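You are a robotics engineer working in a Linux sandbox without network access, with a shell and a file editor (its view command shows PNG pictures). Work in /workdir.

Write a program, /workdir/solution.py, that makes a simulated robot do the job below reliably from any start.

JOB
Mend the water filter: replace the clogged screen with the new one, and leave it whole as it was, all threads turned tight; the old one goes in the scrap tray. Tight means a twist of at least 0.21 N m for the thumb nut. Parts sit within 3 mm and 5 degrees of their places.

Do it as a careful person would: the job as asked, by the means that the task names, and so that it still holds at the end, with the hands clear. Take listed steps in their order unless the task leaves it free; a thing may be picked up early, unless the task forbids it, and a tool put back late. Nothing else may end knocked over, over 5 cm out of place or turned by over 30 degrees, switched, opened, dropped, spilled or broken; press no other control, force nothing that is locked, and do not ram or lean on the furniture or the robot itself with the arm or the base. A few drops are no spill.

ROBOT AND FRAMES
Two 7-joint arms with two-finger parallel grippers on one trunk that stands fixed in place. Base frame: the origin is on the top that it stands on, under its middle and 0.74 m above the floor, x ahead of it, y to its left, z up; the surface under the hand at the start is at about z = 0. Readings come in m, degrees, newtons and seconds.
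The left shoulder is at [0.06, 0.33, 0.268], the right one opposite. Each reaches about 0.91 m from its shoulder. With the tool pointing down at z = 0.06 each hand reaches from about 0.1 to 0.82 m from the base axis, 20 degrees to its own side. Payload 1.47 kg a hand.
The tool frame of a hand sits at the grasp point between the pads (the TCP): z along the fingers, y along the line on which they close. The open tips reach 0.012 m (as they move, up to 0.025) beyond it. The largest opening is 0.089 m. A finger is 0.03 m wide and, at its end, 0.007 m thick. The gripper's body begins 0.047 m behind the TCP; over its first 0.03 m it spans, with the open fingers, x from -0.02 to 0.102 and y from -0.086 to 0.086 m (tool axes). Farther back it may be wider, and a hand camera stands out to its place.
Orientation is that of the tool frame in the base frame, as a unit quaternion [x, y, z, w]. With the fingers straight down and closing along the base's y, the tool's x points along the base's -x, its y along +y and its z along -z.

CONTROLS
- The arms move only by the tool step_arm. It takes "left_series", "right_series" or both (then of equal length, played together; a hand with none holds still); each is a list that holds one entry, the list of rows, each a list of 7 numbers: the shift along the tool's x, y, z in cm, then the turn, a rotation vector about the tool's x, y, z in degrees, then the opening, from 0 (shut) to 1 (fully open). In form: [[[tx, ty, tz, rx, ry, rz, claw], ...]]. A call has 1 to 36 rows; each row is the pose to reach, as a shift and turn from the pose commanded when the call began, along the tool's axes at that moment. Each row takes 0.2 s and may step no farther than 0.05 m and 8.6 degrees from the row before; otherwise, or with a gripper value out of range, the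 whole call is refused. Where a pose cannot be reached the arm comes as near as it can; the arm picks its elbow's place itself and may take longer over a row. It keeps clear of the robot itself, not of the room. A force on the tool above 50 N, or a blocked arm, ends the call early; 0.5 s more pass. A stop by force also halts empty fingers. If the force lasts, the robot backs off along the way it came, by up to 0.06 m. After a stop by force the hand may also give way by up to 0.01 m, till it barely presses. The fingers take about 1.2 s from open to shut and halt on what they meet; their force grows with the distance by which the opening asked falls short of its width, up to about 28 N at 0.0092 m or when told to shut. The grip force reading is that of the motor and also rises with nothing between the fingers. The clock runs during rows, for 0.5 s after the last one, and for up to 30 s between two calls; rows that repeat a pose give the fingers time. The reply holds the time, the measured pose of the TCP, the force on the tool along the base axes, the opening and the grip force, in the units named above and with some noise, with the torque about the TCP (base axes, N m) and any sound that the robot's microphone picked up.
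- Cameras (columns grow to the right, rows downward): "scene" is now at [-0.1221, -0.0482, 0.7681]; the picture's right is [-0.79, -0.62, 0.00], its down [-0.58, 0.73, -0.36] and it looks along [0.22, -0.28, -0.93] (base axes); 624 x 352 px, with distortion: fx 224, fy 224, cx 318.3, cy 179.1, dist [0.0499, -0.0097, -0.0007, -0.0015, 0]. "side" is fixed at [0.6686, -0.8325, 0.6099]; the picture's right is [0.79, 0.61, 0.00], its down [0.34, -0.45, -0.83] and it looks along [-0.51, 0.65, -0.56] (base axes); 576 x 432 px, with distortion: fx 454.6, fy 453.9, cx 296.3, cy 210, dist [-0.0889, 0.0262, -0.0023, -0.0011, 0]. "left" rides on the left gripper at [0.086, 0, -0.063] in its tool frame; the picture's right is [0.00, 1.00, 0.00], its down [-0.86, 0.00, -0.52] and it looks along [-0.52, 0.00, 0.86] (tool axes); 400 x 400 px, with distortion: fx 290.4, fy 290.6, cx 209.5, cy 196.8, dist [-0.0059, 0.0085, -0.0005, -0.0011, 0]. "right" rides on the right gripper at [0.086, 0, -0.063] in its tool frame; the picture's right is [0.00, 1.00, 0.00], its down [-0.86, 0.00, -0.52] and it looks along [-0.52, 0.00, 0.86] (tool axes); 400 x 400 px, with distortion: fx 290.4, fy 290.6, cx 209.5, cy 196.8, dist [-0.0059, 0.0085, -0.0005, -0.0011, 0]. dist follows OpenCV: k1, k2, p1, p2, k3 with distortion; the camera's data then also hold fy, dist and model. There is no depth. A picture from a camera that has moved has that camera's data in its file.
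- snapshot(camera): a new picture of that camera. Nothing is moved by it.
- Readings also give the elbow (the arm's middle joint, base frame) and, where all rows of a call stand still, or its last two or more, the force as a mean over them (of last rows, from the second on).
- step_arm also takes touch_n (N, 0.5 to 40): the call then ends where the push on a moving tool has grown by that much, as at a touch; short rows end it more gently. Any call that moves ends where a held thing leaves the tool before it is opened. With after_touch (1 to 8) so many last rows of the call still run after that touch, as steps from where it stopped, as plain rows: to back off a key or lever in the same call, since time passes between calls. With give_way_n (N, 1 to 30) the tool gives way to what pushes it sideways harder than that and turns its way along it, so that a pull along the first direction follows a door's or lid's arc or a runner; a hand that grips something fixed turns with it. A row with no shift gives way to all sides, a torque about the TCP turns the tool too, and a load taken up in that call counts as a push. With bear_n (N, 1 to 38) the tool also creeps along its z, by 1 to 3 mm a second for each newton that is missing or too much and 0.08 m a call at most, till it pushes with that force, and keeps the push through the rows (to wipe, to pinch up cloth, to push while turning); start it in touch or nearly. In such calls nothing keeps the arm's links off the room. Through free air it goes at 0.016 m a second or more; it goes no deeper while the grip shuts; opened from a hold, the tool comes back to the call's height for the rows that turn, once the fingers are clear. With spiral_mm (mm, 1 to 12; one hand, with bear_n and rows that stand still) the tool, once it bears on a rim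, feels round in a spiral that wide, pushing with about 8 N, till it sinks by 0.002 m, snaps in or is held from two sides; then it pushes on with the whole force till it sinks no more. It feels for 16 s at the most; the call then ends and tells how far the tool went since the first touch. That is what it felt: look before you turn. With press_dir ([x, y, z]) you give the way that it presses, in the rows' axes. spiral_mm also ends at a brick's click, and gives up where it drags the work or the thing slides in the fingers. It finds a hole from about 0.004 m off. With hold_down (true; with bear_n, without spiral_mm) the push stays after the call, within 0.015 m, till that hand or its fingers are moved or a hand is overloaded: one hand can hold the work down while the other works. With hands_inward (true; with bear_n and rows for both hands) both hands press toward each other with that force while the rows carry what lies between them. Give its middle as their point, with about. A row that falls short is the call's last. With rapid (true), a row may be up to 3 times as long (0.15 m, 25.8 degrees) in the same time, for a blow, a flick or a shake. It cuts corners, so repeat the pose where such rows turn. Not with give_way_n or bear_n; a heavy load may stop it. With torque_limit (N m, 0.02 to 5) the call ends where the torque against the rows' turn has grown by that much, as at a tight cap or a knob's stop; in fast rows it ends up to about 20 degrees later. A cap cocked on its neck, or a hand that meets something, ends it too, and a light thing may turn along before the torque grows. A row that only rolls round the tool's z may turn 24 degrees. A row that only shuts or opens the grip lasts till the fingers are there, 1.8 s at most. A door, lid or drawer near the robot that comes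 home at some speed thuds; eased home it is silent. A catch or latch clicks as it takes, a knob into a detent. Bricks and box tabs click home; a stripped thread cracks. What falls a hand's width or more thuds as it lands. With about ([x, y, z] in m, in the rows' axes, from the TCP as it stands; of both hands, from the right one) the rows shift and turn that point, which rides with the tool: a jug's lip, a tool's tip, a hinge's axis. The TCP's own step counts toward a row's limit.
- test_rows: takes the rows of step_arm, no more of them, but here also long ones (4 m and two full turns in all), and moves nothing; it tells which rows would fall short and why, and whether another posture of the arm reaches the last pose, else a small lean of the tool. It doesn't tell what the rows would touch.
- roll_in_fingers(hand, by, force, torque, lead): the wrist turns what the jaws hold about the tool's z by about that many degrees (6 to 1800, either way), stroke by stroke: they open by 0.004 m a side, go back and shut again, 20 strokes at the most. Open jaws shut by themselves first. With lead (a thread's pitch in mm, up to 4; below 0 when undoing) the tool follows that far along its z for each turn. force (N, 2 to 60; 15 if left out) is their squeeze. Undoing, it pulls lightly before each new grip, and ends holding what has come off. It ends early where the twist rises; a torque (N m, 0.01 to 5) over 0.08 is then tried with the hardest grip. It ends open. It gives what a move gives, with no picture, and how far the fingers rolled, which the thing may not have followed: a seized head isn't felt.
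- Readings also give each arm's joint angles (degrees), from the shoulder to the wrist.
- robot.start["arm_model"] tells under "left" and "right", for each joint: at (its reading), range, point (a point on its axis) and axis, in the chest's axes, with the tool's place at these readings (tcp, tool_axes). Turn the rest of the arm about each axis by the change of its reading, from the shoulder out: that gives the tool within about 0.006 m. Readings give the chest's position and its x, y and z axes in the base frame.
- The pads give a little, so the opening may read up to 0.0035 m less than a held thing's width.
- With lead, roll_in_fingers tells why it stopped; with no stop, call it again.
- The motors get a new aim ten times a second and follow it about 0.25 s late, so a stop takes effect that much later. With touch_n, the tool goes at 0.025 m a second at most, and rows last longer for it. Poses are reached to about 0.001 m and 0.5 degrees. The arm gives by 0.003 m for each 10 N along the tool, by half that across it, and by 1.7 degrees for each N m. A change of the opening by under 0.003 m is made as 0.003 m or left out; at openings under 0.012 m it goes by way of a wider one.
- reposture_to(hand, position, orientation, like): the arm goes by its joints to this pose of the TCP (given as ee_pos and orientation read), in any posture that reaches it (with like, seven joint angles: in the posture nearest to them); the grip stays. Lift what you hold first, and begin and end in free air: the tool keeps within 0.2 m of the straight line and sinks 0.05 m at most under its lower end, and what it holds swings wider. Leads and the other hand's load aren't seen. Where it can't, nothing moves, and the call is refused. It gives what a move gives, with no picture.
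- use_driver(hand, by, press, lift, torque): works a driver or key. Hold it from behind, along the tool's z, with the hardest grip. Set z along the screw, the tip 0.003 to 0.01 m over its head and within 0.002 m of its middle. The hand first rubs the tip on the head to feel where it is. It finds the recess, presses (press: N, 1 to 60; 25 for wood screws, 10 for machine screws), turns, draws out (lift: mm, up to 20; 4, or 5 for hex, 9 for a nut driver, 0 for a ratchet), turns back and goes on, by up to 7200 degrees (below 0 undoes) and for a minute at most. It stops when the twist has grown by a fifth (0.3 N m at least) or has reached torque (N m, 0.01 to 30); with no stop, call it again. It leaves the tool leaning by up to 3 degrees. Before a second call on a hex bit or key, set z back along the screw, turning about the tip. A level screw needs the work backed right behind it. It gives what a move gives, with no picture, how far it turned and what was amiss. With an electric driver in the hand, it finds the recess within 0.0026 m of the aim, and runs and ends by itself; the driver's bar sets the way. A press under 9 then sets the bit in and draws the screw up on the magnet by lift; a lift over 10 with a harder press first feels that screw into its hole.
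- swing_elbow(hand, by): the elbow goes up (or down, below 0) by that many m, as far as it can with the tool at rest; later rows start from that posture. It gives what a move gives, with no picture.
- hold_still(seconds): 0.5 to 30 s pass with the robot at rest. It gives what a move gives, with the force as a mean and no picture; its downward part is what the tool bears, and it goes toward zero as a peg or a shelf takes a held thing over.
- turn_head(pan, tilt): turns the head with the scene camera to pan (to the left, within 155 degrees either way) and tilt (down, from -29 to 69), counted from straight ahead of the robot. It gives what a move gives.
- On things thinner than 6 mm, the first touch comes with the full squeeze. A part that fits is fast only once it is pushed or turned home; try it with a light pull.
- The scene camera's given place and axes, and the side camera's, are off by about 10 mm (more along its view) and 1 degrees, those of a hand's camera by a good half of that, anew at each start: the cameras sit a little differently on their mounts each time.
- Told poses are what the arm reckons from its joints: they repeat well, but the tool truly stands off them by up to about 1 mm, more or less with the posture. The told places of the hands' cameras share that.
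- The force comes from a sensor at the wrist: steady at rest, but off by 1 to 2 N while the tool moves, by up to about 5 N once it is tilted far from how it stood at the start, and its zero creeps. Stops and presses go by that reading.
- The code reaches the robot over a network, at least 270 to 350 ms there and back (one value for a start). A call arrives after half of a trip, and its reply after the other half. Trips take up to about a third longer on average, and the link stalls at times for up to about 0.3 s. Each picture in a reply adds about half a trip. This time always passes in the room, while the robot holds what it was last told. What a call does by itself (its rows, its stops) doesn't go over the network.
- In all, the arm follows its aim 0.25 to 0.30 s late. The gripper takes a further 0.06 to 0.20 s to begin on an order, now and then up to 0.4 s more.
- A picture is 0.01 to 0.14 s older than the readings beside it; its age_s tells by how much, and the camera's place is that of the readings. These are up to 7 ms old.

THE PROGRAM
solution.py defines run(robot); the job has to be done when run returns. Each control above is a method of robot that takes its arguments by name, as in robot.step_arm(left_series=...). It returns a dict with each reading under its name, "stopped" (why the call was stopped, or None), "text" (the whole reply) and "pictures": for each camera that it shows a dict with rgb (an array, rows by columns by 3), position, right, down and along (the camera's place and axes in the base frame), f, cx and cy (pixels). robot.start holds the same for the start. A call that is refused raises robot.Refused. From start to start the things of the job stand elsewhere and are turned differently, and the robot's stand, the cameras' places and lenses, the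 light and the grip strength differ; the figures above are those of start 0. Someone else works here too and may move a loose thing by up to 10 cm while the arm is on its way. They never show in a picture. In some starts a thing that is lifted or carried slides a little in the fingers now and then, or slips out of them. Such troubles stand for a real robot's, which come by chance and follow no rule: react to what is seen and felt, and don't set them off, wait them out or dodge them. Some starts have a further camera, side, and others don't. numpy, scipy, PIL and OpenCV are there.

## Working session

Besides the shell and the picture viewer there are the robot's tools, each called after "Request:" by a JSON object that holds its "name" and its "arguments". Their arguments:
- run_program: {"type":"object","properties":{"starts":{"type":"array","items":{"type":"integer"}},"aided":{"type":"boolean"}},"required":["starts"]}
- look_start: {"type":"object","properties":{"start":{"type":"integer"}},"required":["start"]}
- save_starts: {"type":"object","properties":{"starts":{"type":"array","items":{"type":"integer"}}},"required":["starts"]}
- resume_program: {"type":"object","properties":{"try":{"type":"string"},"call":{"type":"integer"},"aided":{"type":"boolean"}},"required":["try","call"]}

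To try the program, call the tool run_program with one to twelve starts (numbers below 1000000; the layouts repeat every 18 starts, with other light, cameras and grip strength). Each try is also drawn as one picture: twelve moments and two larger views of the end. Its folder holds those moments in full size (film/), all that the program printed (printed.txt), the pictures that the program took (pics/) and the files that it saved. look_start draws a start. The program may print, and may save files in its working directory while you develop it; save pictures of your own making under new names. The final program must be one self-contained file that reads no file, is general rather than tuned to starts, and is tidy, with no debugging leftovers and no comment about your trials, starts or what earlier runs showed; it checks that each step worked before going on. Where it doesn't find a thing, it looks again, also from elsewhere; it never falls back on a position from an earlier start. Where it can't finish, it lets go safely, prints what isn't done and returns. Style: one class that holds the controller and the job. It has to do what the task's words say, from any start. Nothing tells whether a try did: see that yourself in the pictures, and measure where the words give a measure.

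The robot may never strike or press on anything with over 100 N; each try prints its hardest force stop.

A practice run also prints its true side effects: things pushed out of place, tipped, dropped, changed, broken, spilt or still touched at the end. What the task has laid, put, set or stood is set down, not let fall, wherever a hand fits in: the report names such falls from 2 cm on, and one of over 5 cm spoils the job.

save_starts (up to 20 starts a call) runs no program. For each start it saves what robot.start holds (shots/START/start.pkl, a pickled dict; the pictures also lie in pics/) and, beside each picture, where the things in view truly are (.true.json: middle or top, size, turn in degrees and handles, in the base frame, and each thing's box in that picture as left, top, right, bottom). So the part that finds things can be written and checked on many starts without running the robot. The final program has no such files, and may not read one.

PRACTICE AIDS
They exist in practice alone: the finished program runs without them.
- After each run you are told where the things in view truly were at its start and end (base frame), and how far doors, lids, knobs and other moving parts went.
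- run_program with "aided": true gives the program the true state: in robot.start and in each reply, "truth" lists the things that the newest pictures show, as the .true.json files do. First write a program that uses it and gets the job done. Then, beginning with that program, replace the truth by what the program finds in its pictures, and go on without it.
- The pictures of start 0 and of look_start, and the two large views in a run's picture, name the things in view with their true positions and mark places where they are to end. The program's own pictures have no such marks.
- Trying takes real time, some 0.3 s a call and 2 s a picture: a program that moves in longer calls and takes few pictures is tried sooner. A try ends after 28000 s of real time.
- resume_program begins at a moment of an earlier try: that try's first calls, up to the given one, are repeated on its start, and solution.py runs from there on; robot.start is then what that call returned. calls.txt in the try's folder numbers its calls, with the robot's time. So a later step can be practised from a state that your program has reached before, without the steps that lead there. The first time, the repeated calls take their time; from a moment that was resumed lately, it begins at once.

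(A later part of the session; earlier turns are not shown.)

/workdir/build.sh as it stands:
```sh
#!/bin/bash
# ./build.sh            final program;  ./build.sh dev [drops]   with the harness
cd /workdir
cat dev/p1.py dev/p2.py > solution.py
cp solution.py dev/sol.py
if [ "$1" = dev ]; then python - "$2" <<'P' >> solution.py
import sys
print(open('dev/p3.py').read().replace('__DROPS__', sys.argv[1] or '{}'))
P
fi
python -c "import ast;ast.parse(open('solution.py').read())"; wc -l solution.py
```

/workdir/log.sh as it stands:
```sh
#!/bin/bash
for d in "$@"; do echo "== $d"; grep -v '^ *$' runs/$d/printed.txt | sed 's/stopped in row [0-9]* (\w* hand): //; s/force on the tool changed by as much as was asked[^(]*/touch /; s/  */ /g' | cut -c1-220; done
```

```bash
cd /workdir && for r in $(ls runs | tail -2); do ./log.sh $r | grep -m1 "choose nut"; ./log.sh $r | sed -n '/Done: fit the new/,$p' | head -75; done
```

```text
 choose nut [ 390.7 -192.7 29.3 -7.5 -0.1] rel -30 cost 5 awk 1 tests 1
Done: fit the new screen.
 choose bowl [200.9 16.7 54.3 67.9 0. ] rel 0 cost 0 awk 0 tests 1
 confirm 19 bowl at [201.3 16.9 34.3] lean 0 az 0 score 0.33 | err [ 0.3 -0.1 -0.7] tilt 0 moved 0.4
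 confirm 20 bowl at [201. 16.2 34.3] lean 0 az 0 score 0.44 | err [ 0. -0.8 -0.7] tilt 0 moved 0.7
 confirm 21 bowl at [200.6 16. 34.3] lean 0 az 0 score 0.45 | err [-0.4 -1. -0.7] tilt 0 moved 0.5
 SLID 22 bowl [-0.1 -0. 19.9] 0 -> [-0.4 0. 23.8] -0 | true [-0.1 0.4 23.6] tilt 0 pitch -0
 479.4 [ 241.2 -162.9 106.8 42.8 -0.2] F [-0.1, 0.5, 0.4] w 0.0514 ['touch_n'] the touch ([0.241, -0.163, 0.083], 0)
 482.1 [ 241.2 -162.9 106.8 42.8 -0.2] F [-3.2, -2.6, 8.5] w 0.0514 ['bear_n'] ([0.242, -0.162, 0.083], 0)
 threaded bowl missing -0.0
Done: fit the bowl.
 choose nut [ 390.8 -192.4 28.4 -7.4 0. ] rel -30 cost 0 awk 1 tests 1
 confirm 23 nut at [ 391. -192.5 9.9] lean 0 az 0 score 0.66 | err [ 0. -0.5 -0.1] tilt 0 moved 0.3
 confirm 24 nut at [ 391.2 -192.4 9.9] lean 0 az 0 score 0.60 | err [ 0.2 -0.4 -0.1] tilt 0 moved 0.2
 confirm 25 nut at [ 391.4 -192.6 9.9] lean 0 az 0 score 0.57 | err [ 0.4 -0.6 -0.1] tilt 0 moved 0.4
 held 26 nut [ 0.2 0. 18.4] 0 -> [ 0.2 0. 18.4] 0 | true [-0.2 -0.1 18.1] tilt 0 pitch 0
 527.5 [ 240.9 -162.3 161.4 114.8 0.2] F [-0.1, 0.1, 0.0] w 0.0315 ['touch_n'] the touch ([0.241, -0.162, 0.143], 0)
 533.5 [ 240.5 -162.8 153.8 114.8 0.2] F [-0.1, -0.1, 1.2] w 0.0315 ['bear_n', 'spiral_mm'] it sank and bears again, or is held from two sides; the com ([0.24, -0.163, 0.135], 0)
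 534.9 [ 240.5 -162.8 153.8 114.8 0.2] F [-0.1, 0.2, 0.6] w 0.0315 ['touch_n'] the touch ([0.24, -0.163, 0.135], 0)
 537.7 [ 240.5 -162.8 153.8 114.8 0.2] F [-0.9, -0.4, 3.1] w 0.0315 ['bear_n'] ([0.24, -0.163, 0.135], 0)
 threaded nut missing 0.4
 turn 697.4 the twist at the wrist rose to the torque asked for [ 240.4 -162.2 147.7 -70.2 0.3] 0.0479 [0.24, -0.163, 0.128]
 height 27 nut 0.1278 [0.24, -0.163, 0.128]
Done: tighten the nut.
 choose nut [ 350.4 -173.2 28.7 28.4 -0.1] rel 0 cost 4 awk 0 tests 1
Done: fit the new screen.
 choose bowl [210.9 -83.9 54.3 58.5 0. ] rel 0 cost 0 awk 0 tests 1
 confirm 35 bowl at [210.9 -84.1 34.3] lean 0 az 0 score 0.35 | err [-0.1 -0.1 -0.7] tilt 0 moved 0.2
 confirm 36 bowl at [210.5 -84.4 34.3] lean 0 az 0 score 0.47 | err [-0.5 -0.4 -0.7] tilt 0 moved 0.5
 confirm 37 bowl at [209.8 -85. 34.3] lean 0 az 0 score 0.43 | err [-1.2 -1. -0.7] tilt 0 moved 0.9
 held 38 bowl [-0.3 0. 20.1] -0 -> [-0.3 0. 20.1] -0 | true [ 0.2 0.2 19.3] tilt 0 pitch 0
 606.7 [ 241.2 -232.9 102.2 28.2 -0.1] F [-0.7, 0.1, 0.9] w 0.0504 ['touch_n'] the touch ([0.241, -0.233, 0.083], 0)
 609.3 [ 241.2 -232.9 102.2 28.2 -0.1] F [-3.5, -0.9, 9.0] w 0.0504 ['bear_n'] ([0.241, -0.233, 0.083], 0)
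 threaded bowl missing -1.0
Done: fit the bowl.
 choose nut [ 350.5 -173.7 28.4 28.3 0. ] rel 0 cost 0 awk 0 tests 1
 confirm 39 nut at [ 350.2 -173.8 9.9] lean 0 az 0 score 0.67 | err [-0.8 0.2 -0.1] tilt 0 moved 0.3
 confirm 40 nut at [ 350.5 -173.4 9.9] lean 0 az 0 score 0.63 | err [-0.5 0.6 -0.1] tilt 0 moved 0.5
 confirm 41 nut at [ 351. -173. 9.9] lean 0 az 0 score 0.52 | err [-0. 1. -0.1] tilt 0 moved 0.6
 held 42 nut [-0.3 0. 18.6] 0 -> [-0.3 0. 18.6] 0 | true [-0. 0.2 18.6] tilt 0 pitch -0
 651.8 [ 240.5 -233. 154.1 100.2 0. ] F [-0.5, 0.6, 1.0] w 0.0328 ['touch_n'] the touch ([0.24, -0.233, 0.135], 0)
 654.5 [ 240.5 -233. 154.1 100.2 0. ] F [1.2, -2.9, 2.4] w 0.0328 ['bear_n'] ([0.24, -0.233, 0.135], 0)
 threaded nut missing 0.5
 turn 814.5 the twist at the wrist rose to the torque asked for [ 240.1 -232.7 146.2 -34.2 0.8] 0.049 [0.24, -0.233, 0.128]
 height 43 nut 0.1277 [0.24, -0.233, 0.128]
Done: tighten the nut.
```

```bash
cd /workdir && ./log.sh 014_start7 | grep -v "confirm\|held\|touch_n\|bear_n" | sed -n '6,34p' | cut -c1-150; ./build.sh
```

```text
 height 8 nut 0.1274 [0.24, -0.233, 0.128]
 choose nut [ 350.4 -173.2 28.7 28.4 -0.1] rel 0 cost 4 awk 0 tests 1
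Done: take the nut off.
 choose bowl [210.2 -83.6 54.6 58.6 -0.1] rel 0 cost 5 awk 0 tests 1
Done: take the bowl off.
 choose old screen [ 301.9 -418. 59.1 -94.9 0.1] rel -75 cost 0 awk 69 tests 1
Done: scrap the old screen.
 choose new screen [101.1 -55.6 55. -23.5 0. ] rel -105 cost 0 awk 10 tests 1
Trying again: the new screen isn't where it was.
 sighting 17 new screen at [ 33.9 -110.8 31. ] lean 0 az 0 score 0.40 | err [-0.1 0.2 0. ] tilt 0
 choose new screen [ 83.4 -117.9 170. -8.2 0. ] rel -92 cost 5 awk 5 tests 1
 choose new screen [145.3 -66.3 170. 21.8 0. ] rel -50 cost 27 awk 1 tests 1
 choose new screen [ -85.3 -125. 170. 186.8 0. ] rel 61 cost 15 awk 1 tests 3
 examine 20 new screen at [ 34. -110.6 31. ] lean 0 az 0 score 0.42 | err [0. 0.4 0. ] tilt 0
 choose new screen [ 50.3 -113. 40.5 171.8 60. ] rel 79 cost 42 awk 21 tests 9
 SLID 24 new screen [ 0. 0. 19.] 60 -> [ 1.5 -0. 22. ] 53 | true [ 0.1 -0.1 18.8] tilt 61 pitch -0
 choose new screen [ 416.7 -265.5 43.1 41.7 52.9] rel 31 cost 6 awk 1 tests 1
Trying again: the new screen isn't where it was.
 sighting 27 new screen at [ 422.6 -259.9 31. ] lean 0 az 0 score 0.44 | err [-0.4 0.1 0. ] tilt 0
 choose new screen [ 422.6 -259.9 170. -94.1 0. ] rel -105 cost 0 awk 2 tests 1
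 choose new screen [ 422.6 -259.9 170. 10.9 0. ] rel 0 cost 0 awk 0 tests 1
 choose new screen [ 422.6 -259.9 170. 115.9 0. ] rel 105 cost 0 awk 2 tests 1
 examine 30 new screen at [ 422.9 -260. 31. ] lean 0 az 0 score 0.39 | err [-0.1 0. 0. ] tilt 0
 choose new screen [ 422.9 -260. 55. 10.9 0. ] rel 0 cost 0 awk 0 tests 1
 threaded new screen missing 0.4
Done: fit the new screen.
 choose bowl [210.9 -83.9 54.3 58.5 0. ] rel 0 cost 0 awk 0 tests 1
 threaded bowl missing -1.0
Done: fit the bowl.
1136 solution.py
```

Request:
{"name": "run_program", "arguments": {"starts": [2016,2017,2019,2020,2021,2022,2024,2026,2028,2030,2031,2033]}}

```text
start 2016: the program ran to its end; ended at 739 s after 146 calls; force stops 0; side effects: none; picture: runs/015_start2016/film.png
truly, at the start (base frame, m): new screen middle [0.248, -0.092, 0.031], turned -126.0 degrees; filter bowl middle [0.24, -0.233, 0.083], turned -45.0 degrees; thumb nut middle [0.24, -0.233, 0.128], turned -45.0 degrees; clogged screen middle [0.24, -0.233, 0.079], turned -45.0 degrees; scrap tray top [0.441, -0.352, 0.004], turned -61.0 degrees; leaflet middle [0.364, 0.064, 0.133], turned -35.0 degrees; scrap tray middle [0.441, -0.352, 0.015], turned -61.0 degrees
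truly, at the end (base frame, m): new screen middle [0.241, -0.233, 0.079], turned -150.0 degrees; filter bowl middle [0.241, -0.233, 0.083], turned -46.0 degrees; thumb nut middle [0.24, -0.233, 0.128], turned -160.0 degrees; clogged screen middle [0.424, -0.353, 0.035], turned -92.0 degrees; scrap tray top [0.441, -0.352, 0.004], turned -61.0 degrees; scrap tray middle [0.441, -0.352, 0.015], turned -61.0 degrees; leaflet middle [0.364, 0.064, 0.133], turned -35.0 degrees
Done: find the filter.
Done: find the tray and the new screen.
Done: take the nut off.
Done: take the bowl off.
Done: scrap the old screen.
Done: fit the new screen.
Done: fit the bowl.
Trying again: the nut isn't where it was.
Done: tighten the nut.

start 2017: the program ran to its end; ended at 778 s after 157 calls; force stops 0; side effects: none; picture: runs/015_start2017/film.png
truly, at the start (base frame, m): new screen middle [0.082, 0.121, 0.031], turned -163.0 degrees; filter bowl middle [0.205, 0.165, 0.083], turned -90.0 degrees; thumb nut middle [0.205, 0.165, 0.128], turned -90.0 degrees; clogged screen middle [0.205, 0.165, 0.079], turned -90.0 degrees; scrap tray top [0.177, -0.018, 0.004], turned -82.0 degrees; leaflet middle [0.486, 0.127, 0.133], turned -79.0 degrees; scrap tray middle [0.177, -0.018, 0.015], turned -82.0 degrees
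truly, at the end (base frame, m): new screen middle [0.205, 0.165, 0.079], turned -33.0 degrees; filter bowl middle [0.205, 0.166, 0.083], turned 98.0 degrees; thumb nut middle [0.205, 0.165, 0.128], turned -134.0 degrees; clogged screen middle [0.177, -0.003, 0.035], turned -158.0 degrees; scrap tray top [0.177, -0.018, 0.004], turned -82.0 degrees; scrap tray middle [0.177, -0.018, 0.015], turned -82.0 degrees; leaflet middle [0.486, 0.127, 0.133], turned -79.0 degrees
Done: find the filter.
Done: find the tray and the new screen.
Done: take the nut off.
Done: take the bowl off.
Done: scrap the old screen.
Trying again: the new screen isn't where it was.
Done: fit the new screen.
Done: fit the bowl.
Done: tighten the nut.

start 2019: the program ran to its end; ended at 705 s after 128 calls; force stops 0; side effects: none; picture: runs/015_start2019/film.png
truly, at the start (base frame, m): new screen middle [0.181, 0.216, 0.031], turned 137.0 degrees; filter bowl middle [0.205, 0.065, 0.083], turned -90.0 degrees; thumb nut middle [0.205, 0.065, 0.128], turned -90.0 degrees; clogged screen middle [0.205, 0.065, 0.079], turned -90.0 degrees; scrap tray top [0.233, -0.144, 0.004], turned -55.0 degrees; leaflet middle [0.54, 0.099, 0.133], turned -79.0 degrees; scrap tray middle [0.233, -0.144, 0.015], turned -55.0 degrees
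truly, at the end (base frame, m): new screen middle [0.205, 0.065, 0.079], turned 104.0 degrees; filter bowl middle [0.205, 0.064, 0.083], turned -90.0 degrees; thumb nut middle [0.205, 0.065, 0.128], turned -146.0 degrees; clogged screen middle [0.233, -0.129, 0.035], turned -128.0 degrees; scrap tray top [0.233, -0.144, 0.004], turned -55.0 degrees; scrap tray middle [0.233, -0.144, 0.015], turned -55.0 degrees; leaflet middle [0.54, 0.099, 0.133], turned -79.0 degrees
Done: find the filter.
Done: find the tray and the new screen.
Done: take the nut off.
Done: take the bowl off.
Done: scrap the old screen.
Done: fit the new screen.
Done: fit the bowl.
Done: tighten the nut.

start 2020: the program ran to its end; ended at 702 s after 132 calls; force stops 0; side effects: none; picture: runs/015_start2020/film.png
truly, at the start (base frame, m): new screen middle [0.091, -0.066, 0.031], turned -67.0 degrees; filter bowl middle [0.24, -0.163, 0.083], turned -45.0 degrees; thumb nut middle [0.24, -0.163, 0.128], turned -45.0 degrees; clogged screen middle [0.24, -0.163, 0.079], turned -45.0 degrees; scrap tray top [0.444, -0.311, 0.004], turned -32.0 degrees; leaflet middle [0.462, 0.018, 0.133], turned -38.0 degrees; scrap tray middle [0.444, -0.311, 0.015], turned -32.0 degrees
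truly, at the end (base frame, m): new screen middle [0.241, -0.162, 0.079], turned 13.0 degrees; filter bowl middle [0.239, -0.163, 0.083], turned -46.0 degrees; thumb nut middle [0.24, -0.163, 0.128], turned -97.0 degrees; clogged screen middle [0.427, -0.31, 0.035], turned -99.0 degrees; scrap tray top [0.444, -0.311, 0.004], turned -32.0 degrees; leaflet middle [0.462, 0.018, 0.133], turned -38.0 degrees; scrap tray middle [0.444, -0.311, 0.015], turned -32.0 degrees
Done: find the filter.
Done: find the tray and the new screen.
Done: take the nut off.
Done: take the bowl off.
Done: scrap the old screen.
Done: fit the new screen.
Done: fit the bowl.
Done: tighten the nut.

start 2021: the program ran to its end; ended at 735 s after 144 calls; force stops 0; side effects: none; picture: runs/015_start2021/film.png
truly, at the start (base frame, m): new screen middle [0.403, 0.366, 0.031], turned -159.0 degrees; filter bowl middle [0.262, 0.184, 0.083], turned -135.0 degrees; thumb nut middle [0.262, 0.184, 0.128], turned -135.0 degrees; clogged screen middle [0.262, 0.184, 0.079], turned -135.0 degrees; scrap tray top [0.068, 0.133, 0.004], turned -142.0 degrees; leaflet middle [0.504, 0.105, 0.133], turned -151.0 degrees
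truly, at the end (base frame, m): new screen middle [0.262, 0.184, 0.079], turned 155.0 degrees; filter bowl middle [0.262, 0.184, 0.083], turned -137.0 degrees; thumb nut middle [0.262, 0.184, 0.128], turned -175.0 degrees; clogged screen middle [0.084, 0.134, 0.035], turned -114.0 degrees; scrap tray top [0.068, 0.133, 0.004], turned -142.0 degrees; leaflet middle [0.504, 0.105, 0.133], turned -151.0 degrees; scrap tray middle [0.068, 0.133, 0.015], turned -142.0 degrees
Done: find the filter.
Done: find the tray and the new screen.
Done: take the nut off.
Done: take the bowl off.
Done: scrap the old screen.
Trying again: the new screen isn't where it was.
Done: fit the new screen.
Done: fit the bowl.
Done: tighten the nut.

start 2022: the program ran to its end; ended at 733 s after 147 calls; force stops 0; side effects: none; picture: runs/015_start2022/film.png
truly, at the start (base frame, m): new screen middle [0.364, 0.168, 0.031], turned -67.0 degrees; filter bowl middle [0.205, 0.065, 0.083], turned -90.0 degrees; thumb nut middle [0.205, 0.065, 0.128], turned -90.0 degrees; clogged screen middle [0.205, 0.065, 0.079], turned -90.0 degrees; scrap tray top [0.254, -0.144, 0.004], turned -69.0 degrees; leaflet middle [0.51, -0.035, 0.133], turned -90.0 degrees; scrap tray middle [0.254, -0.144, 0.015], turned -69.0 degrees
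truly, at the end (base frame, m): new screen middle [0.205, 0.064, 0.079], turned -113.0 degrees; filter bowl middle [0.206, 0.064, 0.083], turned -89.0 degrees; thumb nut middle [0.205, 0.065, 0.128], turned -133.0 degrees; clogged screen middle [0.255, -0.128, 0.035], turned -110.0 degrees; scrap tray top [0.254, -0.144, 0.004], turned -69.0 degrees; scrap tray middle [0.254, -0.144, 0.015], turned -69.0 degrees; leaflet middle [0.51, -0.035, 0.133], turned -90.0 degrees
Done: find the filter.
Done: find the tray and the new screen.
Done: take the nut off.
Done: take the bowl off.
Done: scrap the old screen.
Trying again: the new screen isn't where it was.
Done: fit the new screen.
Done: fit the bowl.
Done: tighten the nut.

start 2024: the program ran to its end; ended at 782 s after 161 calls; force stops 0; side effects: none; picture: runs/015_start2024/film.png
truly, at the start (base frame, m): new screen middle [0.087, 0.029, 0.031], turned 9.0 degrees; filter bowl middle [0.205, 0.065, 0.083], turned -90.0 degrees; thumb nut middle [0.205, 0.065, 0.128], turned -90.0 degrees; clogged screen middle [0.205, 0.065, 0.079], turned -90.0 degrees; scrap tray top [0.153, -0.113, 0.004], turned -65.0 degrees; leaflet middle [0.522, -0.048, 0.133], turned -109.0 degrees; scrap tray middle [0.153, -0.113, 0.015], turned -65.0 degrees
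truly, at the end (base frame, m): new screen middle [0.206, 0.065, 0.079], turned 46.0 degrees; filter bowl middle [0.206, 0.064, 0.083], turned -89.0 degrees; thumb nut middle [0.205, 0.065, 0.128], turned -131.0 degrees; clogged screen middle [0.152, -0.097, 0.035], turned -106.0 degrees; scrap tray top [0.153, -0.113, 0.004], turned -65.0 degrees; scrap tray middle [0.153, -0.113, 0.015], turned -65.0 degrees; leaflet middle [0.522, -0.048, 0.133], turned -109.0 degrees
Done: find the filter.
Done: find the tray and the new screen.
Done: take the nut off.
Done: take the bowl off.
Done: scrap the old screen.
Trying again: the hand didn't get down to the new screen.
Trying again: the hand didn't get down to the new screen.
Done: fit the new screen.
Done: fit the bowl.
Done: tighten the nut.

start 2026: the program ran to its end; ended at 818 s after 161 calls; force stops 0; side effects: none; picture: runs/015_start2026/film.png
truly, at the start (base frame, m): new screen middle [0.267, 0.262, 0.031], turned 118.0 degrees; filter bowl middle [0.191, 0.113, 0.083], turned -135.0 degrees; thumb nut middle [0.191, 0.113, 0.128], turned -135.0 degrees; clogged screen middle [0.191, 0.113, 0.079], turned -135.0 degrees; scrap tray top [0.13, -0.101, 0.004], turned -143.0 degrees; leaflet middle [0.411, 0.06, 0.133], turned -128.0 degrees; scrap tray middle [0.13, -0.101, 0.015], turned -143.0 degrees
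truly, at the end (base frame, m): new screen middle [0.191, 0.113, 0.079], turned 76.0 degrees; filter bowl middle [0.191, 0.112, 0.083], turned -137.0 degrees; thumb nut middle [0.191, 0.113, 0.128], turned 45.0 degrees; clogged screen middle [0.129, -0.085, 0.035], turned -172.0 degrees; scrap tray top [0.13, -0.101, 0.004], turned -143.0 degrees; leaflet middle [0.411, 0.06, 0.133], turned -128.0 degrees; scrap tray middle [0.13, -0.101, 0.015], turned -143.0 degrees
Done: find the filter.
Done: find the tray and the new screen.
Done: take the nut off.
Done: take the bowl off.
Done: scrap the old screen.
Done: fit the new screen.
Done: fit the bowl.
Trying again: the nut slipped out of the fingers.
Done: tighten the nut.

start 2028: the program ran to its end; ended at 720 s after 143 calls; force stops 0; side effects: none; picture: runs/015_start2028/film.png
truly, at the start (base frame, m): new screen middle [0.35, -0.129, 0.031], turned 33.0 degrees; filter bowl middle [0.24, -0.163, 0.083], turned -45.0 degrees; thumb nut middle [0.24, -0.163, 0.128], turned -45.0 degrees; clogged screen middle [0.24, -0.163, 0.079], turned -45.0 degrees; scrap tray top [0.301, -0.323, 0.004], turned -67.0 degrees; leaflet middle [0.485, 0.045, 0.133], turned -53.0 degrees; scrap tray middle [0.301, -0.323, 0.015], turned -67.0 degrees
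truly, at the end (base frame, m): new screen middle [0.241, -0.163, 0.079], turned -29.0 degrees; filter bowl middle [0.241, -0.162, 0.083], turned -45.0 degrees; thumb nut middle [0.24, -0.163, 0.128], turned -73.0 degrees; clogged screen middle [0.306, -0.306, 0.035], turned -172.0 degrees; scrap tray top [0.301, -0.323, 0.004], turned -67.0 degrees; scrap tray middle [0.301, -0.323, 0.015], turned -67.0 degrees; leaflet middle [0.485, 0.045, 0.133], turned -53.0 degrees
Done: find the filter.
Done: find the tray and the new screen.
Done: take the nut off.
Done: take the bowl off.
Done: scrap the old screen.
Trying again: the new screen isn't where it was.
Done: fit the new screen.
Done: fit the bowl.
Done: tighten the nut.

start 2030: the program ran to its end; ended at 1920 s after 585 calls; force stops 0; side effects: none; picture: runs/015_start2030/film.png
truly, at the start (base frame, m): new screen middle [0.174, 0.017, 0.031], turned -39.0 degrees; filter bowl middle [0.24, -0.163, 0.083], turned -45.0 degrees; thumb nut middle [0.24, -0.163, 0.128], turned -45.0 degrees; clogged screen middle [0.24, -0.163, 0.079], turned -45.0 degrees; scrap tray top [0.378, -0.293, 0.004], turned -72.0 degrees; leaflet middle [0.456, -0.067, 0.133], turned -47.0 degrees
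truly, at the end (base frame, m): new screen middle [0.241, -0.162, 0.079], turned -68.0 degrees; filter bowl middle [0.188, 0.107, 0.027], turned -15.0 degrees; thumb nut middle [0.3, -0.433, 0.01], turned 141.0 degrees; clogged screen middle [0.382, -0.275, 0.035], turned -3.0 degrees; scrap tray top [0.378, -0.293, 0.004], turned -72.0 degrees; leaflet middle [0.456, -0.067, 0.133], turned -47.0 degrees
Done: find the filter.
Done: find the tray and the new screen.
Done: take the nut off.
Done: take the bowl off.
Done: scrap the old screen.
Done: fit the new screen.
Trying again: the bowl slipped out of the fingers.
Trying again: the bowl isn't where it was.
Trying again: the bowl isn't where it was.
Trying again: the bowl isn't where it was.
Trying again: the bowl isn't where it was.
Trying again: the bowl isn't where it was.
Trying again: the bowl isn't where it was.
Trying again: the bowl isn't where it was.
Trying again: the bowl isn't where it was.
Trying again: the bowl isn't where it was.
Trying again: the bowl isn't where it was.
Trying again: the bowl isn't where it was.
Trying again: the bowl isn't where it was.
Trying again: the bowl isn't where it was.
Trying again: the bowl isn't where it was.
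Stopping: too many attempts failed. Not done: fit the bowl, tighten the nut.

start 2031: the program ran to its end; ended at 690 s after 132 calls; force stops 0; side effects: none; picture: runs/015_start2031/film.png
truly, at the start (base frame, m): new screen middle [0.095, 0.15, 0.031], turned 21.0 degrees; filter bowl middle [0.205, 0.065, 0.083], turned -90.0 degrees; thumb nut middle [0.205, 0.065, 0.128], turned -90.0 degrees; clogged screen middle [0.205, 0.065, 0.079], turned -90.0 degrees; scrap tray top [0.198, -0.194, 0.004], turned -92.0 degrees; leaflet middle [0.496, 0.118, 0.133], turned -75.0 degrees; scrap tray middle [0.198, -0.194, 0.015], turned -92.0 degrees
truly, at the end (base frame, m): new screen middle [0.206, 0.065, 0.079], turned -52.0 degrees; filter bowl middle [0.205, 0.064, 0.083], turned -90.0 degrees; thumb nut middle [0.205, 0.065, 0.128], turned -133.0 degrees; clogged screen middle [0.2, -0.176, 0.035], turned -104.0 degrees; scrap tray top [0.198, -0.194, 0.004], turned -92.0 degrees; leaflet middle [0.496, 0.118, 0.133], turned -75.0 degrees; scrap tray middle [0.198, -0.194, 0.015], turned -92.0 degrees
Done: find the filter.
Done: find the tray and the new screen.
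Done: take the nut off.
Done: take the bowl off.
Done: scrap the old screen.
Done: fit the new screen.
Done: fit the bowl.
Done: tighten the nut.

start 2033: the program ran to its end; ended at 741 s after 146 calls; force stops 0; side effects: none; picture: runs/015_start2033/film.png
truly, at the start (base frame, m): new screen middle [0.064, 0.089, 0.031], turned -166.0 degrees; filter bowl middle [0.205, 0.065, 0.083], turned -90.0 degrees; thumb nut middle [0.205, 0.065, 0.128], turned -90.0 degrees; clogged screen middle [0.205, 0.065, 0.079], turned -90.0 degrees; scrap tray top [0.146, -0.096, 0.004], turned -113.0 degrees; leaflet middle [0.526, 0.147, 0.133], turned -82.0 degrees; scrap tray middle [0.146, -0.096, 0.015], turned -113.0 degrees
truly, at the end (base frame, m): new screen middle [0.205, 0.064, 0.079], turned 86.0 degrees; filter bowl middle [0.204, 0.064, 0.083], turned -90.0 degrees; thumb nut middle [0.205, 0.065, 0.128], turned -131.0 degrees; clogged screen middle [0.145, -0.079, 0.035], turned -122.0 degrees; scrap tray top [0.146, -0.096, 0.004], turned -113.0 degrees; scrap tray middle [0.146, -0.096, 0.015], turned -113.0 degrees; leaflet middle [0.526, 0.147, 0.133], turned -82.0 degrees
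Done: find the filter.
Done: find the tray and the new screen.
Done: take the nut off.
Done: take the bowl off.
Done: scrap the old screen.
Done: fit the new screen.
Trying again: the bowl isn't where it was.
Done: fit the bowl.
Done: tighten the nut.
```

```bash
cd /workdir && for r in runs/015_*; do echo "$r: $(grep -c Done: $r/printed.txt) $(grep -v '^Done' $r/printed.txt | tr '\n' ' ' | cut -c1-500)"; done
```

```text
runs/015_start2016: 8 Trying again: the nut isn't where it was. 
runs/015_start2017: 8 Trying again: the new screen isn't where it was. 
runs/015_start2019: 8 
runs/015_start2020: 8 
runs/015_start2021: 8 Trying again: the new screen isn't where it was. 
runs/015_start2022: 8 Trying again: the new screen isn't where it was. 
runs/015_start2024: 8 Trying again: the hand didn't get down to the new screen. Trying again: the hand didn't get down to the new screen. 
runs/015_start2026: 8 Trying again: the nut slipped out of the fingers. 
runs/015_start2028: 8 Trying again: the new screen isn't where it was. 
runs/015_start2030: 6 Trying again: the bowl slipped out of the fingers. Trying again: the bowl isn't where it was. Trying again: the bowl isn't where it was. Trying again: the bowl isn't where it was. Trying again: the bowl isn't where it was. Trying again: the bowl isn't where it was. Trying again: the bowl isn't where it was. Trying again: the bowl isn't where it was. Trying again: the bowl isn't where it was. Trying again: the bowl isn't where it was. Trying again: the bowl isn't where it was. Trying again: the b
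runs/015_start2031: 8 
runs/015_start2033: 8 Trying again: the bowl isn't where it was. 
```

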